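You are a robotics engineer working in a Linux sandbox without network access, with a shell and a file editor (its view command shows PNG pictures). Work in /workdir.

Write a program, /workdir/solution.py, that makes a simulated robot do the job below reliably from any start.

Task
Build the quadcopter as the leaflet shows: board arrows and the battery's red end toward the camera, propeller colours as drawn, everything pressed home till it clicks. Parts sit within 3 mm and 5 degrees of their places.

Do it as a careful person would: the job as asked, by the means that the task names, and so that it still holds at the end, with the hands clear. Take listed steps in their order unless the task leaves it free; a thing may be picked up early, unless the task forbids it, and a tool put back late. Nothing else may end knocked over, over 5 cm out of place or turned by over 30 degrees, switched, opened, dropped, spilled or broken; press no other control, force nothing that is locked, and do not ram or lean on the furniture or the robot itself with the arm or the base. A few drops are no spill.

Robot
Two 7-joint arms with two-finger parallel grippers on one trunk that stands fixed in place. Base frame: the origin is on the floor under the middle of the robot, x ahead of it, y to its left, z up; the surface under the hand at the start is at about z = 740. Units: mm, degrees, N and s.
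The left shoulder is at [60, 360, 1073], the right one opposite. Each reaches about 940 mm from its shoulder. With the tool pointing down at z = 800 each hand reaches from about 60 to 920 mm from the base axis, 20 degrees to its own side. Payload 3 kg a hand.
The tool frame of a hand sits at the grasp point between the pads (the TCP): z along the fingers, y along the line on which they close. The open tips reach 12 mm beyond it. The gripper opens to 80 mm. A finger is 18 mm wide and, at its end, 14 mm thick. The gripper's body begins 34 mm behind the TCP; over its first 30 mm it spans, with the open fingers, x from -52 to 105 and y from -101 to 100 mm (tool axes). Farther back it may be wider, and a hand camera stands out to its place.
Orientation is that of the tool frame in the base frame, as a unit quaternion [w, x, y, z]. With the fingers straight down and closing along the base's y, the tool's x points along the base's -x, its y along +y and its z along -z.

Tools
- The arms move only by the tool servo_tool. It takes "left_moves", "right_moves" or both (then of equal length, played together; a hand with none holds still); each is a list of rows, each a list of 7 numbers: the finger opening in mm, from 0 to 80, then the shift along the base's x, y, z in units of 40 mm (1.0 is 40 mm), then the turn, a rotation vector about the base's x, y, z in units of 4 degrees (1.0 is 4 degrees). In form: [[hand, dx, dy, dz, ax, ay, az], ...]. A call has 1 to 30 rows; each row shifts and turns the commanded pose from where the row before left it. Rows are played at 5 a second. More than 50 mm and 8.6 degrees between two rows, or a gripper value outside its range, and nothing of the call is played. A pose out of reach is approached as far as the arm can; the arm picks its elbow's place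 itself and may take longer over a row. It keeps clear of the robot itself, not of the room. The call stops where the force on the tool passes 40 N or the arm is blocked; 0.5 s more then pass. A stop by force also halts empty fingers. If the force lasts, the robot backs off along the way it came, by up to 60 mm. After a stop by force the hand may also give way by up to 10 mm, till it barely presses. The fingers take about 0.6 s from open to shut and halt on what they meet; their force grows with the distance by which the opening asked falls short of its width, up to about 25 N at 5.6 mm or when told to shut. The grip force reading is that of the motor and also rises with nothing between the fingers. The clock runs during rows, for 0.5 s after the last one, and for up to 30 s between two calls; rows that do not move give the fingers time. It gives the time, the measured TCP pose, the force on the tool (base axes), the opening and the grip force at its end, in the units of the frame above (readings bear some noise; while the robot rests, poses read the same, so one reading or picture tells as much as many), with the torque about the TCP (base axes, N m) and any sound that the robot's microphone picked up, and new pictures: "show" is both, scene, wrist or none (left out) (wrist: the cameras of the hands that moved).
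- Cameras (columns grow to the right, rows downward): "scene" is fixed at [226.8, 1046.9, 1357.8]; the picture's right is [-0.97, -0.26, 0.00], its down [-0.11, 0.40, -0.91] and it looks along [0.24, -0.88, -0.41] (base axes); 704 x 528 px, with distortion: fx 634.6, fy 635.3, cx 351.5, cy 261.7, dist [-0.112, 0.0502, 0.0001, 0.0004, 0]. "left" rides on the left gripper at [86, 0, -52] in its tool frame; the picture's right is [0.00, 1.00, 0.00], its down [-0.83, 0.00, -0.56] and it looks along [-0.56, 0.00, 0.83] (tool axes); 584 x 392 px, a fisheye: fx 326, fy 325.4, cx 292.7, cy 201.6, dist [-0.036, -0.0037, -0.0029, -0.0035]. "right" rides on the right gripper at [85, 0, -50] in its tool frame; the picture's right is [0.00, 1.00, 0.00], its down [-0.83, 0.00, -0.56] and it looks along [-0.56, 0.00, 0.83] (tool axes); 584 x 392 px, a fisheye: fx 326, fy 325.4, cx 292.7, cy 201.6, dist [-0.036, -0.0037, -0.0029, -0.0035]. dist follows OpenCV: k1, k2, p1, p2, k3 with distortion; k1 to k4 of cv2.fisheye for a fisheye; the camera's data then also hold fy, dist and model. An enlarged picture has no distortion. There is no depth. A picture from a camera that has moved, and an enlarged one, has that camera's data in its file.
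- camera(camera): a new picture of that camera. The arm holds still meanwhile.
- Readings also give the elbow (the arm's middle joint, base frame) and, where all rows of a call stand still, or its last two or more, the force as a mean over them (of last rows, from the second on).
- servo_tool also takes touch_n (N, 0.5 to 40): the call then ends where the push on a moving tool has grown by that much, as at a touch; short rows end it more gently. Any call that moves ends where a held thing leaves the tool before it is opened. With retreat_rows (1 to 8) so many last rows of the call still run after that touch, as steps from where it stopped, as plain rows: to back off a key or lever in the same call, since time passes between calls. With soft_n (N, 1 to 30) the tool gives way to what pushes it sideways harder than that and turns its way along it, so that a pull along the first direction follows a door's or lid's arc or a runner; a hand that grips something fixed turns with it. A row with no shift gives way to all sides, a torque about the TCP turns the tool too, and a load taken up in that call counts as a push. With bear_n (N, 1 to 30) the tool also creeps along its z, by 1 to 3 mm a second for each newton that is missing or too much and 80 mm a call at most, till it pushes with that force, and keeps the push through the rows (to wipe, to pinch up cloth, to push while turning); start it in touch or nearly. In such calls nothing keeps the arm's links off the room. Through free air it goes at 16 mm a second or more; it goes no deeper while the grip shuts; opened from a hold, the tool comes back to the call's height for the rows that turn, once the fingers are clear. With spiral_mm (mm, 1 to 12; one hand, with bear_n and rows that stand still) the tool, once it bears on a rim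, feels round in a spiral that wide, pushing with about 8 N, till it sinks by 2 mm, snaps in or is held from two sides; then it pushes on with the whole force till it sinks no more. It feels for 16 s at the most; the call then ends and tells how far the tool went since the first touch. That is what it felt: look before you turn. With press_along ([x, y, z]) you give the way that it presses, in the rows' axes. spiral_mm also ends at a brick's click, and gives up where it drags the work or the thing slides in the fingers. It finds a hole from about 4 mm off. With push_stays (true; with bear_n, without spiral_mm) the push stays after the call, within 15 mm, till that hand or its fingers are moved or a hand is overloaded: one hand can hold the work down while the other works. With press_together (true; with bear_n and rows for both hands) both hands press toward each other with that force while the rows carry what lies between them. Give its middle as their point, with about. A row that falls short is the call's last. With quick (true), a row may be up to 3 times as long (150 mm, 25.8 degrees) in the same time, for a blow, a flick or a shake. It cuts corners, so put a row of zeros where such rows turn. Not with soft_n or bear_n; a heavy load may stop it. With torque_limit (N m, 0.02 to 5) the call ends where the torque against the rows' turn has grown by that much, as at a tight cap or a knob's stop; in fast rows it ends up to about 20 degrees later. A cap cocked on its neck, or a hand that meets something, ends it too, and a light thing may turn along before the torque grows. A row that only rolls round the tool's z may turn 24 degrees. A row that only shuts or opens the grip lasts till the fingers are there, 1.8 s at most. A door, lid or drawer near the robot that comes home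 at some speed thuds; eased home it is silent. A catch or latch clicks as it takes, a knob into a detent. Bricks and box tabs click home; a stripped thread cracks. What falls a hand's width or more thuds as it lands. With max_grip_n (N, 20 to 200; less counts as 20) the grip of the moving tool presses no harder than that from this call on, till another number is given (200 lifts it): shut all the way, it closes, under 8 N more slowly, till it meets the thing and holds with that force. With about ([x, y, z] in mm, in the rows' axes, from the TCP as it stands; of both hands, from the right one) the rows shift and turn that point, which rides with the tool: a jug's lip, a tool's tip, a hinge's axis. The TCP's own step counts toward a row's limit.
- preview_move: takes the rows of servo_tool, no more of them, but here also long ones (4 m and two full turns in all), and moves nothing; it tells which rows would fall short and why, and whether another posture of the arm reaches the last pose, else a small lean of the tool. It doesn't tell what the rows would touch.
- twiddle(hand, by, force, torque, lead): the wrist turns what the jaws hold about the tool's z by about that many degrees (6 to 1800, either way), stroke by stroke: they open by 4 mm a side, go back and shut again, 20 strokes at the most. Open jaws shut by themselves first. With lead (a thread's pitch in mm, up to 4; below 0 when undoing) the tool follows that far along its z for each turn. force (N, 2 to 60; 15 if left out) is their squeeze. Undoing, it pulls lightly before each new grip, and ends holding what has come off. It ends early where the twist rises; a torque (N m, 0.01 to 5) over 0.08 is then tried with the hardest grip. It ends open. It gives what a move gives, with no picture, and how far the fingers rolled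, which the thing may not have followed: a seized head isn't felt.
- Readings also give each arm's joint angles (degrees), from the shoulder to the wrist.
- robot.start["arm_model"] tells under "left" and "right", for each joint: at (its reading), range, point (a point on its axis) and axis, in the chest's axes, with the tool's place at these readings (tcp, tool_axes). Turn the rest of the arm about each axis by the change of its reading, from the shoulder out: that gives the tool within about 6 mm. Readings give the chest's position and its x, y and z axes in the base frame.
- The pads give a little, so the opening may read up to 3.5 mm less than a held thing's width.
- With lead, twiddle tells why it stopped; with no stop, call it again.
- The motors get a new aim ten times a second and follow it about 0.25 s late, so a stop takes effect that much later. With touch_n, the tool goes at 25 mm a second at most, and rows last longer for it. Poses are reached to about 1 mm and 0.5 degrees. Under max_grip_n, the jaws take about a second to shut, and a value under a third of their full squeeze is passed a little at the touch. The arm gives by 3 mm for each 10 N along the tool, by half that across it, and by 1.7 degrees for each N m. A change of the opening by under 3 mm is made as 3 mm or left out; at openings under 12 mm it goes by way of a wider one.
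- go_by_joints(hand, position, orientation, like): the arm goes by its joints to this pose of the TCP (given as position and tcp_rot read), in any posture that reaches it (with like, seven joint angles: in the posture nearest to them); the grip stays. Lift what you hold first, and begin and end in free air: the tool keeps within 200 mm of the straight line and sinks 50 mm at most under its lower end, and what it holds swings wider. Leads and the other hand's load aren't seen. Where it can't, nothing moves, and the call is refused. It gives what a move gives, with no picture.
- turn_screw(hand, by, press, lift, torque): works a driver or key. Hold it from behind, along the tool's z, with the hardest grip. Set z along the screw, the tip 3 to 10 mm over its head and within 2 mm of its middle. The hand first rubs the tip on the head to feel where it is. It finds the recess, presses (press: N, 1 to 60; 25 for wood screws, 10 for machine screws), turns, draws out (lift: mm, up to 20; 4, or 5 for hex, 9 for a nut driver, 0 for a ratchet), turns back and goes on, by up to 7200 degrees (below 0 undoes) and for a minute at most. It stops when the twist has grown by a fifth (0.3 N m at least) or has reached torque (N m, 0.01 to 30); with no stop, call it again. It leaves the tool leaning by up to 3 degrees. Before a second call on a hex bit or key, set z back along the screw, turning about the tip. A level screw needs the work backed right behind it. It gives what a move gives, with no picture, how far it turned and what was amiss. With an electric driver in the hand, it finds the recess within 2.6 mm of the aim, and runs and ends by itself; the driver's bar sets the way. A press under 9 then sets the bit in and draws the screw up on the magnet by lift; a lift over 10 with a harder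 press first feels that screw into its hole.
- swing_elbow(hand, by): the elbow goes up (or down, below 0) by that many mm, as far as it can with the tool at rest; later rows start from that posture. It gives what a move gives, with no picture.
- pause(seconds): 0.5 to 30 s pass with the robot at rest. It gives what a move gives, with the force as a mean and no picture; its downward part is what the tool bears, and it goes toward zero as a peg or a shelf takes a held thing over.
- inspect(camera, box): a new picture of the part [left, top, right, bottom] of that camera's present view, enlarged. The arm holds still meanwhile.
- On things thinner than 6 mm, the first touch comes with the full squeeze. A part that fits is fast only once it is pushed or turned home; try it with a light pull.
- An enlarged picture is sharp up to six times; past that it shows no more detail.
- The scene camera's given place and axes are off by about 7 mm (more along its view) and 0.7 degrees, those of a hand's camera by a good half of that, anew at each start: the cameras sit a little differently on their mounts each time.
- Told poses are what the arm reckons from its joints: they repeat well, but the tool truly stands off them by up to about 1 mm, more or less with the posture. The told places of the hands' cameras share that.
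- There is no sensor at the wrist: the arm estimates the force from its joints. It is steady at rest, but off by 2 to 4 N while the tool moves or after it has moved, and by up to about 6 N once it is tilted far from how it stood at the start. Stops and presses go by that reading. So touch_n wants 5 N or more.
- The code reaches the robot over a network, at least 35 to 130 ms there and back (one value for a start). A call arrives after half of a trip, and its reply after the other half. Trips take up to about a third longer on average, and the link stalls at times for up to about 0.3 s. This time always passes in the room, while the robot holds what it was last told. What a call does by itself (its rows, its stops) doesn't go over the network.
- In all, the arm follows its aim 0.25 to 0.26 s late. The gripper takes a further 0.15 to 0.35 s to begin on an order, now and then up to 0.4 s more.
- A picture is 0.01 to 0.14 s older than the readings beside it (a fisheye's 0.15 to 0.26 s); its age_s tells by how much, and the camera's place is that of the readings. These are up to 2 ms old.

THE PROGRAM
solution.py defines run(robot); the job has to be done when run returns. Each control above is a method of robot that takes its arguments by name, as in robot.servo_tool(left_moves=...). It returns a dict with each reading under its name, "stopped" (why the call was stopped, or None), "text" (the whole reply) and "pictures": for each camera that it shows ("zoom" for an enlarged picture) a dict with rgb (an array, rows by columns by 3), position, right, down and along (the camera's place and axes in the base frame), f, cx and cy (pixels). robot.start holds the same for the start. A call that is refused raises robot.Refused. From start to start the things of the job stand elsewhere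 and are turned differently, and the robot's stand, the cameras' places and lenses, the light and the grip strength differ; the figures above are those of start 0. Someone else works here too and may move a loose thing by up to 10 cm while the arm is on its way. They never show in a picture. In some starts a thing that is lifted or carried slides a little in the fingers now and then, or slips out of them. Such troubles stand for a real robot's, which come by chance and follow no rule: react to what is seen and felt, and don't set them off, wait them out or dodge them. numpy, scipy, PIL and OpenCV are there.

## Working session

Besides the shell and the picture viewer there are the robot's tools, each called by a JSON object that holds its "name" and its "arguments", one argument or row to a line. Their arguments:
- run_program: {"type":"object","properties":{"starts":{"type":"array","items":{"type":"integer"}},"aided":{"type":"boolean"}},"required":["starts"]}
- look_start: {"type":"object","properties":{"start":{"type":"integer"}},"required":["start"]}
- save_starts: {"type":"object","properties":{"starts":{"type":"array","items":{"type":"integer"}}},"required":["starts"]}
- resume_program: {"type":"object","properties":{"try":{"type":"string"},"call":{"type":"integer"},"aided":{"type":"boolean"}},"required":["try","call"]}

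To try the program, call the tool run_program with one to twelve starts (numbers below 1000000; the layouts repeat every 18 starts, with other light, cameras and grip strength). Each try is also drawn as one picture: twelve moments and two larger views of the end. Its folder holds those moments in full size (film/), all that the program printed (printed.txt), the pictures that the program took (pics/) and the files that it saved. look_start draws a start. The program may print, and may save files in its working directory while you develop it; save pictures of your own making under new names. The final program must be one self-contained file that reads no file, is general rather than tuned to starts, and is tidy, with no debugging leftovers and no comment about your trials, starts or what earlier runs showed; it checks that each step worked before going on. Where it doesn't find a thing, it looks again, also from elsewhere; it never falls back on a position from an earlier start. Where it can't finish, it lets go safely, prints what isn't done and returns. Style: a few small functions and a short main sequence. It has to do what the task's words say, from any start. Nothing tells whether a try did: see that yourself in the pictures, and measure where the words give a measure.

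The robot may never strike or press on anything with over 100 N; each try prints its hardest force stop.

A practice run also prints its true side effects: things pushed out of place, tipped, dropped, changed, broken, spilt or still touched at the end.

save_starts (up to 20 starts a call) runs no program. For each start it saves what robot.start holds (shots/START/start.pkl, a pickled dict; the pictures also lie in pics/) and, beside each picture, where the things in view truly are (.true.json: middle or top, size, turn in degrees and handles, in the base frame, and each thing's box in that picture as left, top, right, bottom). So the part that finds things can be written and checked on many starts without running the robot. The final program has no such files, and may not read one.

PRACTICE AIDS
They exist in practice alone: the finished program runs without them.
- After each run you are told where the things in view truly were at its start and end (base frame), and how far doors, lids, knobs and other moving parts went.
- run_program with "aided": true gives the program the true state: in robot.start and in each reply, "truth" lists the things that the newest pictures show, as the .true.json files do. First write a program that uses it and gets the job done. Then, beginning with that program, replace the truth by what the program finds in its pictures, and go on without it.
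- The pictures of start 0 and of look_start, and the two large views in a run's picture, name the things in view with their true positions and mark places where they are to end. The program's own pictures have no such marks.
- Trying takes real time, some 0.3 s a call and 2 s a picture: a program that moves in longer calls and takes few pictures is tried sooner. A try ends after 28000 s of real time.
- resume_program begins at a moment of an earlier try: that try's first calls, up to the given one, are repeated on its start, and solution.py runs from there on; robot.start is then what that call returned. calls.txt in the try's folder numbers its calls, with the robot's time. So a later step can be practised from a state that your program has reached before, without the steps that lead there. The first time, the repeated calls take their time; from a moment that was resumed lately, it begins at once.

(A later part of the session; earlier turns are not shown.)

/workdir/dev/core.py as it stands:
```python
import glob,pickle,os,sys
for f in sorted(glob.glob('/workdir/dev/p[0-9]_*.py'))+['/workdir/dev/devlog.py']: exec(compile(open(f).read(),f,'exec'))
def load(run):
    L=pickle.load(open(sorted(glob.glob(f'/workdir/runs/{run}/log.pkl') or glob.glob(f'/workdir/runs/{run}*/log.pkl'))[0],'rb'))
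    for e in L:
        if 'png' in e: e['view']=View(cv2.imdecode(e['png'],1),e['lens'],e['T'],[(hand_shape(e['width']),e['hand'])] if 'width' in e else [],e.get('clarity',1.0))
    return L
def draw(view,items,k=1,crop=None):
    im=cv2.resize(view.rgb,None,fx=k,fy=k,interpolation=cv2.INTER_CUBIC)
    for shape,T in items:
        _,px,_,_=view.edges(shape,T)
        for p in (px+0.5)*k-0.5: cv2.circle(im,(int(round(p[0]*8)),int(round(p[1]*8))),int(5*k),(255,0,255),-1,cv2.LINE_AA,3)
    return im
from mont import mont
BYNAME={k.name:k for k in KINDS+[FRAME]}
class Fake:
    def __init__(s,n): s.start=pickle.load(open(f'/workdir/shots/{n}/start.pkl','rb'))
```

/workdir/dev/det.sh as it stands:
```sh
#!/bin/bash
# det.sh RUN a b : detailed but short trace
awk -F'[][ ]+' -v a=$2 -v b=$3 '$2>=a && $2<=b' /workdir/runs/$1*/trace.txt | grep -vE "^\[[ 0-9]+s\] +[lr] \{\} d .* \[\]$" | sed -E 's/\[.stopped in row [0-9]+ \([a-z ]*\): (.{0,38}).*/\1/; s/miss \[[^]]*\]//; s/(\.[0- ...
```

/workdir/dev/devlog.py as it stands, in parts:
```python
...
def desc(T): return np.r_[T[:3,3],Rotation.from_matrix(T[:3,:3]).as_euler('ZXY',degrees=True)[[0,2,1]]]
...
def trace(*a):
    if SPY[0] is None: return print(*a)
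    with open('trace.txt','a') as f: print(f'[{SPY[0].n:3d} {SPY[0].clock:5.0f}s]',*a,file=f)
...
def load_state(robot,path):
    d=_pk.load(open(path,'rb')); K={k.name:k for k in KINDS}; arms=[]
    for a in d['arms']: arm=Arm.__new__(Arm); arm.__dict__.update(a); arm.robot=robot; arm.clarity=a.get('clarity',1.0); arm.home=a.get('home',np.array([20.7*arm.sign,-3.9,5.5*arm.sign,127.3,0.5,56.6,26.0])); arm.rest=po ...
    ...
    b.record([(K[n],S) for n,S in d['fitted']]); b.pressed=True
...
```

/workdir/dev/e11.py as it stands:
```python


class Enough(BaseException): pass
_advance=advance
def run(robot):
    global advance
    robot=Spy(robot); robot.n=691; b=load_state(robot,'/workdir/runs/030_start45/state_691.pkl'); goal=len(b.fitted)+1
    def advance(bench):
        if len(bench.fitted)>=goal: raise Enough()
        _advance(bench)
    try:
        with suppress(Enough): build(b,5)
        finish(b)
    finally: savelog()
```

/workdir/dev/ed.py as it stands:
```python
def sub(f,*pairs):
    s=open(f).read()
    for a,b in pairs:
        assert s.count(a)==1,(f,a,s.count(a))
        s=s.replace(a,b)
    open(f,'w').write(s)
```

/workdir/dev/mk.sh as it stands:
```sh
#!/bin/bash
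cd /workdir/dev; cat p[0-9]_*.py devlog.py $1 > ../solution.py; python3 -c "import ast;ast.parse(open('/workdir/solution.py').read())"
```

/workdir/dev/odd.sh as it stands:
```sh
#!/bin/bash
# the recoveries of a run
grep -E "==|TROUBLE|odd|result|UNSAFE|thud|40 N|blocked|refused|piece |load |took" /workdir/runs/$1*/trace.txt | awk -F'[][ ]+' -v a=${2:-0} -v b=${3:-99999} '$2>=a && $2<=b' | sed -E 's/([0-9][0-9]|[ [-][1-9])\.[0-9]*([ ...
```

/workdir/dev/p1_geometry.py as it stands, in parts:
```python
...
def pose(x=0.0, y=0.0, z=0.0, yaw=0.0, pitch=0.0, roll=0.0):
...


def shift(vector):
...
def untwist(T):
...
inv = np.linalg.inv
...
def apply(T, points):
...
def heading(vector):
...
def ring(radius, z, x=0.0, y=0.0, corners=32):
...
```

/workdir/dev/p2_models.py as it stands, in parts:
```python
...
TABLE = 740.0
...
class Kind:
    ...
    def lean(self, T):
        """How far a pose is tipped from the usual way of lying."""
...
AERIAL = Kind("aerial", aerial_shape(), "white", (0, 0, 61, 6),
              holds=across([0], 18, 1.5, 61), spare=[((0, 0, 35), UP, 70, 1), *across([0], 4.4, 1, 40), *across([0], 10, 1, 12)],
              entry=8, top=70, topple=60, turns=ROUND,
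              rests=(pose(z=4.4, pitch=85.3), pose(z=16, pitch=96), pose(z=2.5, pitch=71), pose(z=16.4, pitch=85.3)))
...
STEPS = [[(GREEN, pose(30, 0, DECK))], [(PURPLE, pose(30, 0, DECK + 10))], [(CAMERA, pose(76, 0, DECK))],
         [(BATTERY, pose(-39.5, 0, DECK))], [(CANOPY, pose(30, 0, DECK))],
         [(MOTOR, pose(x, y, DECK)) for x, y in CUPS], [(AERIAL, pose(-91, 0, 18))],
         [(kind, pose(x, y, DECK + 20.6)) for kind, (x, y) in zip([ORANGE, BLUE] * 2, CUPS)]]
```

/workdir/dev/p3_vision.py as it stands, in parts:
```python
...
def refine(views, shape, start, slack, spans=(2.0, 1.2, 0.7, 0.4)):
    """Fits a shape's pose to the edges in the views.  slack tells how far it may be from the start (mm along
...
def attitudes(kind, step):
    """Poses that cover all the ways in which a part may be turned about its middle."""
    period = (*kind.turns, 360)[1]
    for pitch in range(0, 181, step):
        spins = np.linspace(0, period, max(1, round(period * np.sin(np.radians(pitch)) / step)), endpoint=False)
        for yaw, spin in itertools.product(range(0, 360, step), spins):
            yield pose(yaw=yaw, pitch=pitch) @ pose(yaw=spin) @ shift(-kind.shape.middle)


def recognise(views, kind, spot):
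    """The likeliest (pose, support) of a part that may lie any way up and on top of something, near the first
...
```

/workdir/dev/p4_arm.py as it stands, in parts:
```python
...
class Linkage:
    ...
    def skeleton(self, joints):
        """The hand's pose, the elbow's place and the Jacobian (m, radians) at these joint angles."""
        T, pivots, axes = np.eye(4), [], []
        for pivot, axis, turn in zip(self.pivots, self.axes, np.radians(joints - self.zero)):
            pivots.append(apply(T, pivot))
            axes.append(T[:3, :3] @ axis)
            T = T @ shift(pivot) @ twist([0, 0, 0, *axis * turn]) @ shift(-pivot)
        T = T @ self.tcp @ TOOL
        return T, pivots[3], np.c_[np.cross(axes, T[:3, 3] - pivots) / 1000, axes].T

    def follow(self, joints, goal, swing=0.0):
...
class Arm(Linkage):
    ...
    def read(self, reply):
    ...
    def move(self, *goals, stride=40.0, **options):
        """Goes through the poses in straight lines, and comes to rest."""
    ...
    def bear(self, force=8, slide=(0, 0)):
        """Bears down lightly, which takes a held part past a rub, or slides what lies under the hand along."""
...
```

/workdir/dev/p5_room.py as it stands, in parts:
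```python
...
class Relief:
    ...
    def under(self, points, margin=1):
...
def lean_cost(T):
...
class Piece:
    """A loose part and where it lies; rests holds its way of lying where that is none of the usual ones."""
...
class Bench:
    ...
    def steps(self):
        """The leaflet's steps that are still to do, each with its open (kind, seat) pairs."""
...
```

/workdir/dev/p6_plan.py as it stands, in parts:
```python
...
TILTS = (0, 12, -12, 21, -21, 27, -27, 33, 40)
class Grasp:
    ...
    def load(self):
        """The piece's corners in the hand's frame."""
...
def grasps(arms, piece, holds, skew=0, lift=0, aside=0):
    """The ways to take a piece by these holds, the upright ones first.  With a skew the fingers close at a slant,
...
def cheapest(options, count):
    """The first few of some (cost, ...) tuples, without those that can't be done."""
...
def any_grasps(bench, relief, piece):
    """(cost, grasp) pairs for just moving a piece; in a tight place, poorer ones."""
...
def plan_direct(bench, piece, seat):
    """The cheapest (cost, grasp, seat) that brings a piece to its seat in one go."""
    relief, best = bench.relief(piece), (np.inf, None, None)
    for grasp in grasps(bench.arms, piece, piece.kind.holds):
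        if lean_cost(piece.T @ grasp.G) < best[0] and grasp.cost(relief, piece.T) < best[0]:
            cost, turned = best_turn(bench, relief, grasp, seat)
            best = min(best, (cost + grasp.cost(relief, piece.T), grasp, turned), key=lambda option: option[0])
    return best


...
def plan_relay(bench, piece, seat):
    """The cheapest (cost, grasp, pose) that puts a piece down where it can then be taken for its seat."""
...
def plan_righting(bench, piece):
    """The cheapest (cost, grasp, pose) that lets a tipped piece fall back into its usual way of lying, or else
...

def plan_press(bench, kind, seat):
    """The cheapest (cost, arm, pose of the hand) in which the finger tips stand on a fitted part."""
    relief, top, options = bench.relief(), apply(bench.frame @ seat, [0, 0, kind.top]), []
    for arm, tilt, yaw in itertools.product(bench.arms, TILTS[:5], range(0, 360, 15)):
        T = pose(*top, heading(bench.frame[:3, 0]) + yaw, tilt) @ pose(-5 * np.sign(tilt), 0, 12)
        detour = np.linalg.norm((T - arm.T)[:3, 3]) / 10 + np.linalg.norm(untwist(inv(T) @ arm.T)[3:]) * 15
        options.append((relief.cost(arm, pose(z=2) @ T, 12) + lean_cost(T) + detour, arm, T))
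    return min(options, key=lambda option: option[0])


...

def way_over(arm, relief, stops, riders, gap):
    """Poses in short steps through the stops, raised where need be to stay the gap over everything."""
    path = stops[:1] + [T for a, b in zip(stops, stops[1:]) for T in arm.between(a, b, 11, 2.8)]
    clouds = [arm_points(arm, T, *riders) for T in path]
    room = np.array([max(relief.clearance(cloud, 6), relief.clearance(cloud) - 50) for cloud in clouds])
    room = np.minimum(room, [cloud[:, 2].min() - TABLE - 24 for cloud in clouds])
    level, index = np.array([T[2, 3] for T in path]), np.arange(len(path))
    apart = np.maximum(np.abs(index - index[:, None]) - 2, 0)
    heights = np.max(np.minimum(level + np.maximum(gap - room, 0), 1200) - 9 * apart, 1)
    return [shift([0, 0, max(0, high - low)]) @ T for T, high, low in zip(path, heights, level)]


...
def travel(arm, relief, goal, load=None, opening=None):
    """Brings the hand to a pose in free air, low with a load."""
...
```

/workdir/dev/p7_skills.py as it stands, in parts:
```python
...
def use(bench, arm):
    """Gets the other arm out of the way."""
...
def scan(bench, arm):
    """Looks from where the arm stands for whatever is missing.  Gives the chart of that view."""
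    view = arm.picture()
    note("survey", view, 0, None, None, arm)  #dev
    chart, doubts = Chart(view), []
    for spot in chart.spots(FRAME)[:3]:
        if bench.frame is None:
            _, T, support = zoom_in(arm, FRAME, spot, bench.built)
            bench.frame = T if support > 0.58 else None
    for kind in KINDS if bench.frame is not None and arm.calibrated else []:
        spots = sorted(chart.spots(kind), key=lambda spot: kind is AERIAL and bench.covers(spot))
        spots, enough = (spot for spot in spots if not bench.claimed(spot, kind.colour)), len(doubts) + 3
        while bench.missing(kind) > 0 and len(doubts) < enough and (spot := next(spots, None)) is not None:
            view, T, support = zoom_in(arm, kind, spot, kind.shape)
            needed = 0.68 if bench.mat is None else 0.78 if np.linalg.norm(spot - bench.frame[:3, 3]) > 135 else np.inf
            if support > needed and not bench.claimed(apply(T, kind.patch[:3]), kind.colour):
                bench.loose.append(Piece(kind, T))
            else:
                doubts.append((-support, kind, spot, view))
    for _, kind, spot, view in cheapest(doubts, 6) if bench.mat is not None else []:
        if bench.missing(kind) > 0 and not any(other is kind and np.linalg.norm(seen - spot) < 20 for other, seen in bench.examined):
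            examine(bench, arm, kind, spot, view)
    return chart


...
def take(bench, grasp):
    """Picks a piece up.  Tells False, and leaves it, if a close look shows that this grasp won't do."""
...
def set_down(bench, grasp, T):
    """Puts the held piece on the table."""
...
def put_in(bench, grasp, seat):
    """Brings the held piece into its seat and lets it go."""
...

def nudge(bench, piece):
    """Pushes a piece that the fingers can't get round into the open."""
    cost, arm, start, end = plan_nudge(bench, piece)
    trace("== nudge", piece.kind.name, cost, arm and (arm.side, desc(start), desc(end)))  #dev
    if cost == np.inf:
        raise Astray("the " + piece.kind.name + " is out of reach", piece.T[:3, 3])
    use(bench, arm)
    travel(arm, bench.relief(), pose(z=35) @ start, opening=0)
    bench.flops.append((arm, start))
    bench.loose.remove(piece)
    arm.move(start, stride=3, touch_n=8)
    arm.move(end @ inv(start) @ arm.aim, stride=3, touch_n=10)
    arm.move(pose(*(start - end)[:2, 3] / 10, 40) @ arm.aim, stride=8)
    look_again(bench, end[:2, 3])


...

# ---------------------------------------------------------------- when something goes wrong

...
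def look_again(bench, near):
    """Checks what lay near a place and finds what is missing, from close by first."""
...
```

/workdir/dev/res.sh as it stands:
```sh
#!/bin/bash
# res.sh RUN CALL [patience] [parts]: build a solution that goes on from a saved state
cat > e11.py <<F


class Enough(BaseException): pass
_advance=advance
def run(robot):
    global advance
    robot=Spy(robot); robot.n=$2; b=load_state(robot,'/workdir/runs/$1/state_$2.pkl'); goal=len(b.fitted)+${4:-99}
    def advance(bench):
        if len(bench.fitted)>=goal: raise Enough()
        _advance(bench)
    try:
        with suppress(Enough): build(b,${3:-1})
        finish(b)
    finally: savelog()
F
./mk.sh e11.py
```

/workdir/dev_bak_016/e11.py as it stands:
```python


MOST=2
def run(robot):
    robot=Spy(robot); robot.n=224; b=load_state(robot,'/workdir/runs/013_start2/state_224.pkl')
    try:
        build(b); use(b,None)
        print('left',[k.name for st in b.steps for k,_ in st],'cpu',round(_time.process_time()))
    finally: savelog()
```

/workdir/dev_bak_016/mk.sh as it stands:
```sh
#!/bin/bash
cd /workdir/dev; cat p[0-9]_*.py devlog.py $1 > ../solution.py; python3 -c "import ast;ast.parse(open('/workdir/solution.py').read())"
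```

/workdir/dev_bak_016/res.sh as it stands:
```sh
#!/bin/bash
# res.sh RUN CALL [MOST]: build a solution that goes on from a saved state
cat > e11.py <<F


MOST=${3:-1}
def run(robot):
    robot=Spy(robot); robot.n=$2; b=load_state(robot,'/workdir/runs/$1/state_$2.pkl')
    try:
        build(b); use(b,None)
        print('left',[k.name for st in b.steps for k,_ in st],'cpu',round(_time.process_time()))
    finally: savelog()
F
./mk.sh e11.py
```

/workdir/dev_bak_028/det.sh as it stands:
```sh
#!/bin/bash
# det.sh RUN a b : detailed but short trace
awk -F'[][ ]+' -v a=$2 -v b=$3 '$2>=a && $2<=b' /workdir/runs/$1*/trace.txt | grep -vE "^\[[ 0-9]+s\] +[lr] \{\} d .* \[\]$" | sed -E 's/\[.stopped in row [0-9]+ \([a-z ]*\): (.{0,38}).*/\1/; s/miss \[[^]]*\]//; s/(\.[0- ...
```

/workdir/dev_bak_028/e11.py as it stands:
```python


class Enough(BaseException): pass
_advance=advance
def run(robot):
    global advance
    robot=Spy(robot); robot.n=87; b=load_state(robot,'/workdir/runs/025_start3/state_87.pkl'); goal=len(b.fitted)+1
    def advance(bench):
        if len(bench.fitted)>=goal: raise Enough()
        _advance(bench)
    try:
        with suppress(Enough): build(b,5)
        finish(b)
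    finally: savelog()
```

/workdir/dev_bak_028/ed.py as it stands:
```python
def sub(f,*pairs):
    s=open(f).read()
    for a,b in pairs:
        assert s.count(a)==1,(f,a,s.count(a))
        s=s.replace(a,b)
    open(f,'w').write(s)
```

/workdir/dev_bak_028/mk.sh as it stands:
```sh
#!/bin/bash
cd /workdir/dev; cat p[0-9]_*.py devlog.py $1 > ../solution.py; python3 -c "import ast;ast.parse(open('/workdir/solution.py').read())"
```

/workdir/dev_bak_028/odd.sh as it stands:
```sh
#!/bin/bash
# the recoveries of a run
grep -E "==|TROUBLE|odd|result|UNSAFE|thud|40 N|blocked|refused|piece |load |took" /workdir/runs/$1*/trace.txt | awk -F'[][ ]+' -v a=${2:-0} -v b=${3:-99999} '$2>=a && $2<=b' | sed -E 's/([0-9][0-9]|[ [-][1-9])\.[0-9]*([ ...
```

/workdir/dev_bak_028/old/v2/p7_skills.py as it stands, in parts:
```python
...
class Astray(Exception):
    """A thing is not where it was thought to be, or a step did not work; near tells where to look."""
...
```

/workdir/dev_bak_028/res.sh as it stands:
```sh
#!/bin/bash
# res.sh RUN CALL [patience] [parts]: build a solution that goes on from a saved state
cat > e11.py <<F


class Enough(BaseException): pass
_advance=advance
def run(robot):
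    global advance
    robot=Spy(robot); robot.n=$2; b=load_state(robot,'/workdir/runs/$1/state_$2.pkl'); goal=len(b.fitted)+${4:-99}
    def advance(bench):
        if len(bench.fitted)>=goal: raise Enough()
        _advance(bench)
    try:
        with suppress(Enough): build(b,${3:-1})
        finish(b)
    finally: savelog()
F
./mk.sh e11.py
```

View /workdir/pics/v.png

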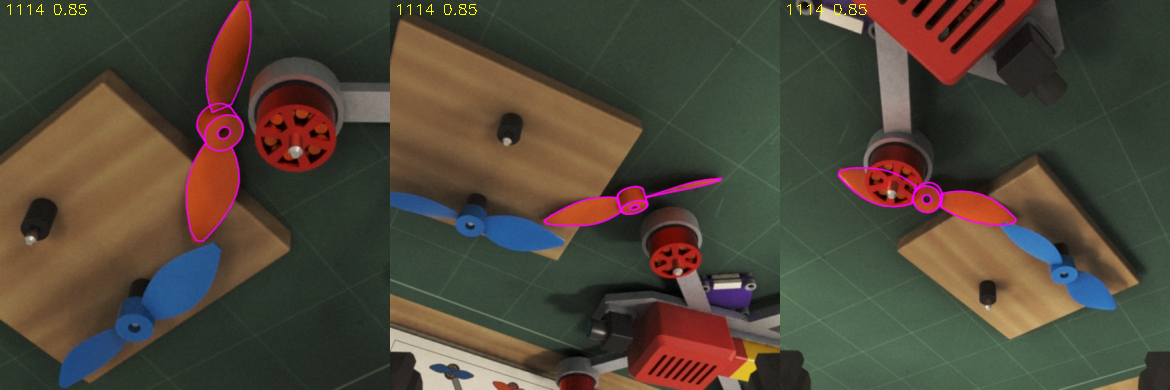

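```bash
cd /workdir/dev; cat > /tmp/e.py <<'E'
import sys,re; sys.path.insert(0,'/workdir/dev')
from ed import sub
s=open('p6_plan.py').read()
a=s.index('def plan_press('); b=s.index('def way_over(')
s=s[:a]+'''def tip_poses(bench, top, step):
    """(arm, pose) pairs in which the finger tips stand on a point."""
    for arm, tilt, yaw in itertools.product(bench.arms, TILTS[:5], range(0, 360, step)):
        yield arm, pose(*top, heading(bench.frame[:3, 0]) + yaw, tilt) @ pose(-5 * np.sign(tilt), 0, 12)


def plan_press(bench, kind, seat):
    """The cheapest (cost, arm, pose of the hand) for pressing on a fitted part."""
    relief, options = bench.relief(), []
    for arm, T in tip_poses(bench, apply(bench.frame @ seat, [0, 0, kind.top]), 15):
        detour = np.linalg.norm((T - arm.T)[:3, 3]) / 10 + np.linalg.norm(untwist(inv(T) @ arm.T)[3:]) * 15
        options.append((relief.cost(arm, pose(z=2) @ T, 12) + lean_cost(T) + detour, arm, T))
    return min(options, key=lambda option: option[0])


def plan_drag(bench, piece):
    """The cheapest (cost, arm, pose of the hand, slide) for drawing a piece into the open under the finger tips."""
    relief, shape, slides, options = bench.relief(piece), piece.kind.shape, [], [(np.inf, None, None, None)]
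    points, middle = apply(piece.T, shape.points), apply(piece.T, shape.middle)
    disc = np.vstack([ring(shape.radius + margin, 0) for margin in (-10, 5, 20, 35)]) + middle
    for slide in ring(36, 0, corners=24):
        rubs = np.mean([relief.under(points + share * slide) > points[:, 2] + 1 for share in (0.2, 0.4, 0.7, 1)])
        crowd = np.mean(relief.under(disc + slide) > TABLE)
        slides.append((1000 * rubs + 100 * crowd + np.linalg.norm((middle + slide)[:2] - [520, 0]) / 6, slide))
    for offset in np.r_[[[0, 0, 0]], np.eye(3), -np.eye(3)] * 0.3 * np.ptp(shape.corners, axis=0):
        spot = apply(piece.T, shape.middle + offset)
        top = np.max(points[np.linalg.norm((points - spot)[:, :2], axis=1) < 9, 2], initial=spot[2])
        for (arm, T), (cost, slide) in itertools.product(tip_poses(bench, [*spot[:2], top], 30), cheapest(slides, 4)):
            if relief.cost(arm, T, 0) < np.inf:
                options.append((cost + np.linalg.norm(offset) + relief.cost(arm, T, 0) + relief.cost(arm, shift(slide) @ T, 0),
                                arm, T, slide))
    return min(options, key=lambda option: option[0])


'''+s[b:]
open('p6_plan.py','w').write(s)
s=open('p7_skills.py').read()
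a=s.index('def nudge('); b=s.index('# ---------------------------------------------------------------- when something')
s=s[:a]+'''def drag(bench, piece):
    """Draws a piece that the fingers can't get round into the open.  Tells False if there is no way to."""
    cost, arm, start, slide = plan_drag(bench, piece)
    trace("== drag", piece.kind.name, cost, arm and arm.side, arm and desc(start), slide)  #dev
    if cost == np.inf:
        return False
    use(bench, arm)
    travel(arm, bench.relief(), pose(z=25) @ start, opening=0)
    bench.flops.append((arm, start))
    bench.loose.remove(piece)
    arm.ref = start  #dev
    arm.move(pose(z=-4) @ start, stride=2, touch_n=6)
    if (arm.T - start)[2, 3] < 9:
        arm.bear(6, slide)
    arm.move(pose(z=40) @ arm.aim, stride=8)
    arm.ref = None  #dev
    look_again(bench, arm.T[:2, 3])
    return True


def handle(bench, cost, grasp, seat, piece):
    """Puts a piece in, or where it can be taken for that.  Tells False if nothing can be done with it."""
    tipped, detour = piece.kind.lean(piece.T) > 17, [np.inf]
    if cost > (150 if piece.kind is AERIAL else 60):
        detour = plan_righting(bench, piece) if tipped else plan_relay(bench, piece, seat)
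    if detour[0] < cost:
        _, grasp, T = detour
        trace("== right" if tipped else "== relay", piece.kind.name, round(detour[0]), grasp.arm.side, desc(piece.T @ grasp.G), desc(T @ grasp.G), "lean", round(piece.kind.lean(piece.T)), round(piece.kind.lean(T)))  #dev
        if take(bench, grasp):
            set_down(bench, grasp, T)
            look_again(bench, T[:2, 3]) if tipped else bench.loose.append(Piece(piece.kind, T))
    elif grasp is None:
        return drag(bench, piece)
    else:
        trace("==", piece.kind.name, round(cost), grasp.arm.side, desc(piece.T @ grasp.G), desc(bench.frame @ seat @ grasp.G))  #dev
        if take(bench, grasp):
            put_in(bench, grasp, seat)
    return True


def advance(bench):
    """Goes on with a piece of the present step: one that has tumbled, else the easiest."""
    step = bench.steps()[0]
    plans = [(*plan_direct(bench, piece, seat), piece) for kind, seat in step for piece in bench.loose if piece.kind is kind]
    if not any(handle(bench, *plan) for plan in sorted(plans, key=lambda plan: (plan[3].rests is None, plan[0]))):
        raise Astray("the " + step[0][0].name + " is out of sight or reach", bench.frame[:3, 3])


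'''+s[b:]
open('p7_skills.py','w').write(s)
sub('p6_plan.py',('relief, best = bench.relief(piece), (np.inf, None, None)\n    for grasp in grasps(bench.arms, piece, piece.kind.holds):','relief, best = bench.relief(piece), (np.inf, None, seat)\n    for grasp in grasps(bench.arms, piece, piece.kind.holds):'))
sub('p3_vision.py',
('''    """Poses that cover all the ways in which a part may be turned about its middle."""
    period = (*kind.turns, 360)[1]
''','''    """Poses that cover all the ways in which a part may be turned about the middle of its colour."""
    period, pivot = (*kind.turns, 360)[1], np.array(kind.patch[:3]) if kind is AERIAL else kind.shape.middle
'''),
('''shift(-kind.shape.middle)


def recognise''','''shift(-pivot)


def recognise'''))
E
python3 /tmp/e.py; cat > t6.py <<'E'
from core import *
import time
for f in ['032_start52/state_146','032_start52/state_158','032_start52/state_272','032_start52/state_1114','032_start52/state_1203','028_start45/state_620','028_start45/state_632','025_start3/state_87']:
    b=load_state(None,'/workdir/runs/'+f+'.pkl')
    for p in b.loose:
        if p.rests:
            t=time.process_time(); c,arm,T,sl=plan_drag(b,p); print(f,p.kind.name,desc(p.T).round(),round(c,0),arm and (arm.side,desc(T).round(),sl.round()),round(time.process_time()-t,1), 'grasps',len(any_grasps(b,b.relief(p),p)))
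L=load('032_start52')
for n in (884,948,1043):
    es=[e for e in L if e['n']==n and e['tag']=='odd aerial']
    T,s=recognise([e['view'] for e in es],AERIAL,es[0]['spot']); print(n,desc(T),s,[round(refine([e['view']],AERIAL.shape,T,[.5]*6,(0.8,.45))[1],2) for e in es],es[0]['clarity'])
print([ (e['tag'],round(e['support'],2)) for e in L if e['n']<870 and 'aerial' in e['tag']])
E
python3 t6.py
```

```text
032_start52/state_146 purple board [ 629.   69.  759.  -64. -176.   27.] 29.0 ('left', array([631.,  70., 769., -80.,   0.,   0.]), array([-36.,   0.,   0.])) 2.8 grasps 0
032_start52/state_158 purple board [627.  57. 750. 115. 180.  -0.] 26.0 ('right', array([627.,  57., 757.,  40.,   0.,   0.]), array([-36.,   0.,   0.])) 2.0 grasps 0
032_start52/state_272 camera [669.  -8. 749.  58. -91.   0.] 53.0 ('left', array([663., -17., 780., -79.,   0.,   0.]), array([ 18., -31.,   0.])) 2.5 grasps 0
032_start52/state_1114 orange propeller [619. -62. 746. -45.  -6. -24.] 49.0 ('right', array([617., -64., 770.,  73.,   0.,   0.]), array([-35.,   9.,   0.])) 0.9 grasps 0
032_start52/state_1203 orange propeller [619. -62. 746. -45.  -6. -24.] 129.0 ('right', array([598., -40., 767.,  12.,   0.,   0.]), array([-35.,  -9.,   0.])) 0.6 grasps 0
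028_start45/state_620 orange propeller [556. 195. 759. 143.  89.  74.] 56.0 ('left', array([553., 198., 778., -60.,   0.,   0.]), array([ -9., -35.,   0.])) 2.3 grasps 0
028_start45/state_632 orange propeller [ 527.  193.  754. -126. -172.   26.] 50.0 ('left', array([529., 195., 771., -90.,  12.,   0.]), array([-35.,  -9.,   0.])) 2.1 grasps 0
025_start3/state_87 green board [687. -13. 753.  46. -10. -32.] 35.0 ('right', array([685., -12., 777.,  85.,   0.,   0.]), array([-31.,  18.,   0.])) 2.8 grasps 0
884 [617.4  127.51 745.47  49.84  85.54  -5.33] 0.8428183209427081 [np.float64(0.84), np.float64(0.89), np.float64(0.79)] 0.9136818824754444
948 [617.09 128.36 744.5   50.24  85.21   1.14] 0.8381492266834446 [np.float64(0.81), np.float64(0.87), np.float64(0.83)] 1.0465742121843258
1043 [617.28 128.01 744.63  49.74  85.08  -5.15] 0.8340139523934244 [np.float64(0.8), np.float64(0.87), np.float64(0.83)] 1.0465742121843258
[('spot aerial', np.float64(0.37)), ('spot aerial', np.float64(0.34)), ('spot aerial', np.float64(0.3)), ('spot aerial', np.float64(0.62)), ('spot aerial', np.float64(0.36)), ('spot aerial', np.float64(0.27)), ('spot aerial', np.float64(0.85)), ('piece aerial', np.float64(0.84)), ('piece aerial', np.float64(0.94)), ('piece aerial', np.float64(0.85)), ('piece aerial', np.float64(0.96)), ('piece aerial', np.float64(0.94)), ('piece aerial', np.float64(0.96))]
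```

```bash
cd /workdir/dev; ./res.sh 032_start52 146 4 1
```

```text
(no output)
```

{"name": "resume_program", "arguments": {
  "try": "032_start52",
  "call": 146
}}

```text
start 52: the program ran to its end; ended at 365 s after 68 calls; force stops 0; side effects: none; picture: runs/033_start52/film.png
truly, at the start (base frame, mm): quadcopter frame middle [682.0, 68.0, 760.0], turned -80.0 degrees; green motor board middle [757.0, -278.0, 745.0], turned 124.0 degrees; purple flight board middle [434.0, 178.0, 745.0], turned 102.0 degrees; black camera middle [498.0, 1.0, 751.0], turned -141.0 degrees; yellow flight battery middle [702.0, 372.0, 750.0], turned 63.0 degrees; red canopy middle [457.0, -183.0, 755.0], turned 122.0 degrees; white aerial middle [497.0, 137.0, 747.0], turned 3.0 degrees; quadcopter motor middle [455.0, 240.0, 754.0], turned 30.0 degrees; quadcopter motor middle [565.0, 263.0, 754.0], turned 157.0 degrees; quadcopter motor middle [539.0, 192.0, 754.0], turned -177.0 degrees; quadcopter motor middle [436.0, 25.0, 754.0], turned 157.0 degrees; orange propeller middle [611.0, -140.0, 768.0], turned -80.0 degrees; orange propeller middle [492.0, 377.0, 768.0], turned -99.0 degrees; blue propeller middle [665.0, -134.0, 768.0], turned -81.0 degrees; blue propeller middle [547.0, 373.0, 768.0], turned -96.0 degrees; long peg board middle [547.0, 373.0, 755.0], turned -94.0 degrees
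truly, at the end (base frame, mm): quadcopter frame middle [682.0, 67.0, 760.0], turned -80.0 degrees; green motor board middle [688.0, 33.0, 761.0], turned -80.0 degrees; purple flight board middle [688.0, 33.0, 771.0], turned -80.0 degrees; black camera middle [498.0, 1.0, 751.0], turned -141.0 degrees; yellow flight battery middle [702.0, 372.0, 750.0], turned 63.0 degrees; red canopy middle [457.0, -183.0, 755.0], turned 122.0 degrees; white aerial middle [497.0, 137.0, 747.0], turned 3.0 degrees; quadcopter motor middle [455.0, 240.0, 754.0], turned 30.0 degrees; quadcopter motor middle [565.0, 263.0, 754.0], turned 157.0 degrees; quadcopter motor middle [539.0, 192.0, 754.0], turned -177.0 degrees; quadcopter motor middle [436.0, 25.0, 754.0], turned 157.0 degrees; orange propeller middle [611.0, -140.0, 768.0], turned -80.0 degrees; orange propeller middle [492.0, 377.0, 768.0], turned -99.0 degrees; blue propeller middle [665.0, -134.0, 768.0], turned -81.0 degrees; blue propeller middle [547.0, 373.0, 768.0], turned -96.0 degrees; long peg board middle [547.0, 373.0, 755.0], turned -94.0 degrees
Not done: camera not fitted, battery not fitted, canopy not fitted, motor not fitted, motor not fitted, motor not fitted, motor not fitted, aerial not fitted, orange propeller not fitted, blue propeller not fitted, orange propeller not fitted, blue propeller not fitted
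```

```bash
cd /workdir/dev; ./det.sh 033_start52 146 160 | uniq | cut -c1-150 | head -14;  ./odd.sh 033_start52 160 | grep -vE "load |piece " | cut -c1-140 | head -20; ./res.sh 032_start52 1114 4 1
```

```text
[146] == drag purple board 29.45149117987186 left [631.0 70.4 769.3 -80.4 0. 0. ] [-36. 0. 0.]
[148] l {'touch_n': 6} d [0.8 0.8 9.3] F [1.1 -1. 1.3] w 0.0 the force on the tool changed by as mu
[151] frame 0.8 [0.2 -0.1 -0.2 -0.0 0.0 -0.0]
[153] spot purple board 0.1 [632.8 68.2 740.0 -67.0 -0.0 0.0]
[157] odd purple board 0.9 [628.1 69.8 759.0 114.2 174.7 -26.2]
[157] == right purple board 99 left [631.4 70.5 769.3 -153.4 -21. -4.7] [710. 240. 775.7 -150. 63. 0. ] lean 153 70
[159] piece purple board 1.0 [0.1 0.4 0.1 -0.0 -0.0 0.0]
[166] took 36 38.0
[177] == purple board 44 left [702 234 756 120 21 -0.06] [687 32 781 -80 21 0.1 ]
[186] took 37 38.0
[212] result purple board clicked True 0 0
```

{"name": "resume_program", "arguments": {
  "try": "032_start52",
  "call": 1114
}}

```text
start 52: the program ran to its end; ended at 3717 s after 356 calls; force stops 0; side effects: none; picture: runs/034_start52/film.png
truly, at the start (base frame, mm): quadcopter frame middle [682.0, 68.0, 760.0], turned -80.0 degrees; green motor board middle [757.0, -278.0, 745.0], turned 124.0 degrees; purple flight board middle [434.0, 178.0, 745.0], turned 102.0 degrees; black camera middle [498.0, 1.0, 751.0], turned -141.0 degrees; yellow flight battery middle [702.0, 372.0, 750.0], turned 63.0 degrees; red canopy middle [457.0, -183.0, 755.0], turned 122.0 degrees; white aerial middle [497.0, 137.0, 747.0], turned 3.0 degrees; quadcopter motor middle [455.0, 240.0, 754.0], turned 30.0 degrees; quadcopter motor middle [565.0, 263.0, 754.0], turned 157.0 degrees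; quadcopter motor middle [539.0, 192.0, 754.0], turned -177.0 degrees; quadcopter motor middle [436.0, 25.0, 754.0], turned 157.0 degrees; orange propeller middle [611.0, -140.0, 768.0], turned -80.0 degrees; orange propeller middle [492.0, 377.0, 768.0], turned -99.0 degrees; blue propeller middle [665.0, -134.0, 768.0], turned -81.0 degrees; blue propeller middle [547.0, 373.0, 768.0], turned -96.0 degrees; long peg board middle [547.0, 373.0, 755.0], turned -94.0 degrees
truly, at the end (base frame, mm): quadcopter frame middle [688.0, 66.0, 760.0], turned -77.0 degrees; purple flight board middle [658.0, 48.0, 745.0], turned 128.0 degrees; black camera middle [707.0, -17.0, 767.0], turned -77.0 degrees; yellow flight battery middle [680.0, 101.0, 767.0], turned -77.0 degrees; red canopy middle [695.0, 33.0, 772.0], turned 103.0 degrees; white aerial middle [639.0, 155.0, 747.0], turned -57.0 degrees; quadcopter motor middle [592.0, 118.0, 771.0], turned 25.0 degrees; quadcopter motor middle [625.0, -29.0, 771.0], turned 132.0 degrees; quadcopter motor middle [785.0, 7.0, 771.0], turned 51.0 degrees; quadcopter motor middle [752.0, 154.0, 771.0], turned -148.0 degrees; orange propeller middle [620.0, -60.0, 750.0], turned -42.0 degrees; orange propeller middle [492.0, 377.0, 768.0], turned -99.0 degrees; blue propeller middle [665.0, -134.0, 768.0], turned -81.0 degrees; blue propeller middle [547.0, 373.0, 768.0], turned -96.0 degrees; long peg board middle [547.0, 373.0, 755.0], turned -94.0 degrees; blue receiver box middle [549.0, 521.0, 748.0], turned 8.0 degrees
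Trouble: the purple board is out of sight or reach
Trouble: the purple board is out of sight or reach
Trouble: the purple board is out of sight or reach
Trouble: the purple board is out of sight or reach
Trouble: the purple board is out of sight or reach
Not done: purple board not fitted, aerial not fitted, orange propeller not fitted, blue propeller not fitted, orange propeller not fitted, blue propeller not fitted
```

```bash
cd /workdir/dev; ./det.sh 034_start52 1114 1126 | uniq | cut -c1-150 | head -14;  ./odd.sh 034_start52 1126 | grep -vE "load |piece " | cut -c1-140 | head -20
```

```text
[1114] TROUBLE the purple board is out of sight or reach [689.2 61.4]
[1116] frame 0.8 [-0.3 0.3 -0.0 -0.0 -0. 0. ]
[1118] spot purple board 0.3 [658.7 47.5 739.9 -52.3 0. 0.0]
[1119] spot aerial 0.8 [617.9 127.6 744.5 50.3 85.3 0.2]
[1120] spot aerial 0.4 [711.9 68.9 744.3 -166.1 85.7 0.0]
[1121] spot aerial 0.3 [807.4 -19.7 755.9 151.2 96.7 0.0]
[1125] odd aerial 0.5 [622.2 126.1 735.4 54.8 75.7 0.2 ]
[1129] odd aerial 0.36 [686 44 692 170 27 -5]
[1133] odd purple board 0.41 [651 58 740 0.71 111 27]
[1137] odd aerial 0.37 [718 -17 736 58 53 -1]
[1147] odd aerial 0.35 [842 253 775 -101 111 -2]
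[1155] odd aerial 0.37 [308 -169 800 -119 155 -0.47]
[1157] odd aerial 0.31 [418 -332 732 178 88 -1]
[1167] odd aerial 0.3 [569 370 697 123 28 -0.26]
[1171] odd aerial 0.16 [369 483 689 -64 27 6]
[1181] odd aerial 0.38 [833 239 798 -88 153 -1 ]
[1192] odd aerial 0.84 [617 128 744 49 85 -2]
[1196] odd purple board 0.21 [651 44 740 -144 39 -10]
[1215] odd purple board 0.46 [648 39 767 171 -59 -63]
[1232] odd purple board 0.24 [672 51 754 132 162 64]
[1241] TROUBLE the purple board is out of sight or reach [689 61 ]
[1250] odd purple board 0.3 [639 70 770 -150 137 34]
[1271] odd purple board 0.23 [651 44 739 -144 37 -10]
[1292] odd purple board 0.44 [643 34 773 167 -66 -58]
[1309] odd purple board 0.23 [672 50 755 133 161 63 ]
[1320] TROUBLE the purple board is out of sight or reach [688 62]
[1329] odd purple board 0.31 [638 70 770 -149 136 32 ]
```

```bash
cd /workdir/dev; cat > /tmp/e.py <<'E'
import sys,re; sys.path.insert(0,'/workdir/dev')
from ed import sub
sub('p7_skills.py',('''    if (arm.T - start)[2, 3] < 9:
''','''    if arm.T[2, 3] < apply(piece.T, piece.kind.shape.corners)[:, 2].max() + 18:
'''))
sub('res.sh',("goal=len(b.fitted)+${4:-99}","goal=len(b.fitted)+${4:-99}\n    for step in STEPS: step[:]=[p for p in step if any(k is p[0] for k in [k for k,_ in b.fitted]+[q.kind for q in b.loose])]"))
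sub('p7_skills.py',('''            needed = 0.68 if bench.mat is None else 0.78 if np.linalg.norm(spot - bench.frame[:3, 3]) > 135 else np.inf
''','''            needed = 0.68 if bench.mat is None else 0.78 if np.linalg.norm(spot - bench.frame[:3, 3]) > 135 else np.inf
'''))
E
python3 /tmp/e.py; ./res.sh 032_start52 1114 3 1
```

```text
(no output)
```

{"name": "resume_program", "arguments": {
  "try": "032_start52",
  "call": 1114
}}

```text
start 52: the program ran to its end; ended at 2669 s after 61 calls; force stops 0; side effects: none; picture: runs/035_start52/film.png
truly, at the start (base frame, mm): quadcopter frame middle [682.0, 68.0, 760.0], turned -80.0 degrees; green motor board middle [757.0, -278.0, 745.0], turned 124.0 degrees; purple flight board middle [434.0, 178.0, 745.0], turned 102.0 degrees; black camera middle [498.0, 1.0, 751.0], turned -141.0 degrees; yellow flight battery middle [702.0, 372.0, 750.0], turned 63.0 degrees; red canopy middle [457.0, -183.0, 755.0], turned 122.0 degrees; white aerial middle [497.0, 137.0, 747.0], turned 3.0 degrees; quadcopter motor middle [455.0, 240.0, 754.0], turned 30.0 degrees; quadcopter motor middle [565.0, 263.0, 754.0], turned 157.0 degrees; quadcopter motor middle [539.0, 192.0, 754.0], turned -177.0 degrees; quadcopter motor middle [436.0, 25.0, 754.0], turned 157.0 degrees; orange propeller middle [611.0, -140.0, 768.0], turned -80.0 degrees; orange propeller middle [492.0, 377.0, 768.0], turned -99.0 degrees; blue propeller middle [665.0, -134.0, 768.0], turned -81.0 degrees; blue propeller middle [547.0, 373.0, 768.0], turned -96.0 degrees; long peg board middle [547.0, 373.0, 755.0], turned -94.0 degrees
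truly, at the end (base frame, mm): quadcopter frame middle [688.0, 66.0, 760.0], turned -78.0 degrees; green motor board middle [695.0, 33.0, 761.0], turned -78.0 degrees; purple flight board middle [658.0, 48.0, 745.0], turned 128.0 degrees; black camera middle [706.0, -17.0, 767.0], turned -78.0 degrees; yellow flight battery middle [680.0, 101.0, 767.0], turned -78.0 degrees; red canopy middle [695.0, 33.0, 772.0], turned 102.0 degrees; white aerial middle [639.0, 155.0, 747.0], turned -57.0 degrees; quadcopter motor middle [592.0, 118.0, 771.0], turned 25.0 degrees; quadcopter motor middle [624.0, -28.0, 771.0], turned 131.0 degrees; quadcopter motor middle [785.0, 7.0, 771.0], turned 51.0 degrees; quadcopter motor middle [753.0, 153.0, 771.0], turned -148.0 degrees; orange propeller middle [573.0, -28.0, 744.0], turned -34.0 degrees; orange propeller middle [492.0, 377.0, 768.0], turned -99.0 degrees; blue propeller middle [624.0, -28.0, 781.0], turned -77.0 degrees; blue propeller middle [547.0, 373.0, 768.0], turned -96.0 degrees; long peg board middle [547.0, 373.0, 755.0], turned -94.0 degrees
Not done: orange propeller not fitted, orange propeller not fitted, blue propeller not fitted
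```

```bash
cd /workdir/dev; ./det.sh 035_start52 1114 1126 | uniq | cut -c1-150 | head -14;  ./odd.sh 035_start52 1126 | grep -vE "load |piece " | cut -c1-140 | head -20
```

```text
[1114] == drag orange propeller 49.142607885585 right [616.6 -64.2 769.5 72.6 0. 0. ] [-34.7 9.3 0. ]
[1117] r {'touch_n': 6} d [0.8 -0.1 -0.1] F [1.8 -0.8 0.7] w 0.0 the force on the tool changed by as mu
[1118] r {'bear_n': 6} d [-31.7 9.5 -4.1] F [4. 1.1 3.8] w 0.0
[1121] frame 0.8 [-0.7 -0.1 0.4 -0.1 -0.2 0.0]
[1123] spot orange propeller 0.5 [586.8 -51.6 764.0 143.1 0.0 0. ]
[1124] spot orange propeller 0.3 [628.2 54.7 764.0 130.2 0.0 -0.0]
[1132] odd orange propeller 0.86 [596 -46 743 140 7 4]
[1132] == drag orange propeller 30 right [593 -50 765 42 0. 0. ] [-31 18 0. ]
[1140] == blue propeller 14 right [665 -133 777 90 0. -0.05] [624 -28 790 93 0.02 0.01]
[1149] took 13 15.0
[1172] result blue propeller clicked True 0 0
```

```bash
cd /workdir/dev; ./mk.sh e12.py
```

```text
(no output)
```

{"name": "run_program", "arguments": {
  "starts": [43,44,37]
}}

```text
start 43: the program ran to its end; ended at 2282 s after 1134 calls; force stops 1, the hardest at 40 N; side effects: none; picture: runs/036_start43/film.png
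truly, at the start (base frame, mm): quadcopter frame middle [611.0, 116.0, 760.0], turned 167.0 degrees; green motor board middle [452.0, -18.0, 745.0], turned 57.0 degrees; purple flight board middle [416.0, -89.0, 745.0], turned 112.0 degrees; black camera middle [804.0, -101.0, 751.0], turned 58.0 degrees; yellow flight battery middle [523.0, 303.0, 750.0], turned 169.0 degrees; red canopy middle [599.0, -303.0, 755.0], turned -21.0 degrees; white aerial middle [775.0, 187.0, 747.0], turned -11.0 degrees; quadcopter motor middle [398.0, 118.0, 754.0], turned 39.0 degrees; quadcopter motor middle [391.0, 278.0, 754.0], turned 152.0 degrees; quadcopter motor middle [526.0, -331.0, 754.0], turned -64.0 degrees; quadcopter motor middle [447.0, 283.0, 754.0], turned -134.0 degrees; orange propeller middle [525.0, -104.0, 768.0], turned -85.0 degrees; orange propeller middle [630.0, 375.0, 768.0], turned -108.0 degrees; blue propeller middle [580.0, -103.0, 768.0], turned -86.0 degrees; blue propeller middle [684.0, 363.0, 768.0], turned -105.0 degrees; short peg board middle [553.0, -103.0, 755.0], turned -89.0 degrees
truly, at the end (base frame, mm): quadcopter frame middle [609.0, 118.0, 760.0], turned 167.0 degrees; purple flight board middle [576.0, 125.0, 771.0], turned 167.0 degrees; black camera middle [525.0, 136.0, 767.0], turned 169.0 degrees; yellow flight battery middle [644.0, 110.0, 767.0], turned 167.0 degrees; red canopy middle [576.0, 125.0, 772.0], turned 168.0 degrees; white aerial middle [694.0, 98.0, 793.0], turned 73.0 degrees; quadcopter motor middle [514.0, 55.0, 771.0], turned -43.0 degrees; quadcopter motor middle [696.0, 182.0, 771.0], turned 93.0 degrees; quadcopter motor middle [660.0, 22.0, 771.0], turned -52.0 degrees; quadcopter motor middle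 [550.0, 215.0, 771.0], turned -148.0 degrees; orange propeller middle [514.0, 55.0, 781.0], turned -13.0 degrees; orange propeller middle [689.0, 65.0, 744.0], turned -175.0 degrees; blue propeller middle [660.0, 22.0, 781.0], turned -13.0 degrees; blue propeller middle [550.0, 215.0, 781.0], turned 168.0 degrees; blue receiver box middle [549.0, 521.0, 748.0], turned 8.0 degrees
Trouble: test drop
Trouble: the green board has moved
Trouble: test drop
Trouble: test drop
Trouble: test drop
Trouble: test drop
Trouble: test drop
Trouble: test drop
Trouble: test drop
Trouble: test drop
Trouble: test drop
Trouble: test drop
Trouble: test drop
Trouble: test drop
Trouble: test drop
Trouble: the orange propeller is out of sight or reach
Trouble: the orange propeller is out of sight or reach
Trouble: the orange propeller is out of sight or reach
Trouble: the orange propeller is out of sight or reach
Trouble: the orange propeller is out of sight or reach
Trouble: the orange propeller is out of sight or reach
give up orange propeller 
The quadcopter is built.
cpu 513

start 44: the program ran to its end; ended at 2307 s after 1123 calls; force stops 1, the hardest at 40 N; side effects: none; picture: runs/036_start44/film.png
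truly, at the start (base frame, mm): quadcopter frame middle [654.0, 85.0, 760.0], turned 29.0 degrees; green motor board middle [558.0, -126.0, 745.0], turned -147.0 degrees; purple flight board middle [847.0, -27.0, 745.0], turned 47.0 degrees; black camera middle [486.0, -2.0, 751.0], turned 153.0 degrees; yellow flight battery middle [865.0, 375.0, 750.0], turned 165.0 degrees; red canopy middle [688.0, -256.0, 755.0], turned -126.0 degrees; white aerial middle [816.0, 143.0, 747.0], turned -75.0 degrees; quadcopter motor middle [511.0, -346.0, 754.0], turned 101.0 degrees; quadcopter motor middle [611.0, 262.0, 754.0], turned -1.0 degrees; quadcopter motor middle [569.0, -193.0, 754.0], turned 171.0 degrees; quadcopter motor middle [483.0, 87.0, 754.0], turned 147.0 degrees; orange propeller middle [672.0, -131.0, 768.0], turned -81.0 degrees; orange propeller middle [620.0, 365.0, 768.0], turned -92.0 degrees; blue propeller middle [727.0, -127.0, 768.0], turned -82.0 degrees; blue propeller middle [675.0, 367.0, 768.0], turned -89.0 degrees; long peg board middle [675.0, 367.0, 755.0], turned -87.0 degrees
truly, at the end (base frame, mm): quadcopter frame middle [654.0, 84.0, 760.0], turned 30.0 degrees; purple flight board middle [684.0, 101.0, 771.0], turned 30.0 degrees; black camera middle [728.0, 126.0, 767.0], turned 29.0 degrees; yellow flight battery middle [623.0, 66.0, 767.0], turned 30.0 degrees; red canopy middle [684.0, 101.0, 772.0], turned 29.0 degrees; white aerial middle [578.0, 41.0, 793.0], turned -50.0 degrees; quadcopter motor middle [682.0, 194.0, 771.0], turned 74.0 degrees; quadcopter motor middle [552.0, 120.0, 771.0], turned -174.0 degrees; quadcopter motor middle [763.0, 52.0, 771.0], turned -8.0 degrees; quadcopter motor middle [633.0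, -22.0, 771.0], turned 127.0 degrees; orange propeller middle [563.0, -216.0, 744.0], turned -132.0 degrees; orange propeller middle [682.0, 194.0, 781.0], turned -151.0 degrees; blue propeller middle [552.0, 120.0, 781.0], turned -151.0 degrees; blue propeller middle [763.0, 52.0, 781.0], turned 29.0 degrees
Trouble: test drop
Trouble: test drop
Trouble: the camera has moved
Trouble: test drop
Trouble: test drop
Trouble: test drop
Trouble: test drop
Trouble: test drop
Trouble: test drop
Trouble: test drop
Trouble: test drop
Trouble: test drop
Trouble: test drop
Trouble: test drop
Trouble: test drop
Trouble: the orange propeller is not in the fingers
give up orange propeller 
The quadcopter is built.
cpu 551

start 37: the program ran to its end; ended at 2049 s after 1035 calls; force stops 1, the hardest at 40 N; side effects: none; picture: runs/036_start37/film.png
truly, at the start (base frame, mm): quadcopter frame middle [684.0, -27.0, 760.0], turned -84.0 degrees; green motor board middle [503.0, -122.0, 745.0], turned 130.0 degrees; purple flight board middle [822.0, -189.0, 745.0], turned -145.0 degrees; black camera middle [567.0, -215.0, 751.0], turned -2.0 degrees; yellow flight battery middle [645.0, 138.0, 750.0], turned 107.0 degrees; red canopy middle [688.0, -399.0, 755.0], turned 84.0 degrees; white aerial middle [869.0, 12.0, 747.0], turned 129.0 degrees; quadcopter motor middle [565.0, -334.0, 754.0], turned 94.0 degrees; quadcopter motor middle [750.0, 114.0, 754.0], turned 21.0 degrees; quadcopter motor middle [510.0, -25.0, 754.0], turned -99.0 degrees; quadcopter motor middle [861.0, 117.0, 754.0], turned 112.0 degrees; orange propeller middle [682.0, -229.0, 768.0], turned -86.0 degrees; orange propeller middle [626.0, 332.0, 768.0], turned -81.0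 degrees; blue propeller middle [737.0, -229.0, 768.0], turned -87.0 degrees; blue propeller middle [679.0, 345.0, 768.0], turned -78.0 degrees; short peg board middle [710.0, -229.0, 755.0], turned -90.0 degrees
truly, at the end (base frame, mm): quadcopter frame middle [679.0, -29.0, 760.0], turned -83.0 degrees; black camera middle [690.0, -113.0, 767.0], turned -82.0 degrees; yellow flight battery middle [675.0, 7.0, 767.0], turned -83.0 degrees; red canopy middle [683.0, -62.0, 772.0], turned 97.0 degrees; white aerial middle [668.0, 58.0, 793.0], turned 87.0 degrees; quadcopter motor middle [752.0, 52.0, 771.0], turned -42.0 degrees; quadcopter motor middle [589.0, 32.0, 771.0], turned -76.0 degrees; quadcopter motor middle [607.0, -117.0, 771.0], turned -96.0 degrees; quadcopter motor middle [770.0, -97.0, 771.0], turned 39.0 degrees; orange propeller middle [770.0, -97.0, 781.0], turned -82.0 degrees; orange propeller middle [589.0, 32.0, 781.0], turned -83.0 degrees; blue propeller middle [728.0, -104.0, 744.0], turned -56.0 degrees; blue propeller middle [607.0, -117.0, 781.0], turned -83.0 degrees; blue receiver box middle [649.0, 471.0, 748.0], turned 8.0 degrees
truly, parts that move: brown mailer right inner wall turns from 90 (shut) to 0 (open) degrees: -0 at the start, -0 to -0 on the way, -0 at the end
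Trouble: test drop
Trouble: test drop
Trouble: test drop
Trouble: test drop
Trouble: test drop
Trouble: test drop
Trouble: test drop
Trouble: test drop
Trouble: test drop
Trouble: test drop
Trouble: test drop
Trouble: test drop
Trouble: test drop
Trouble: test drop
Trouble: the blue propeller is not in the fingers
give up blue propeller 
The quadcopter is built.
cpu 502
```

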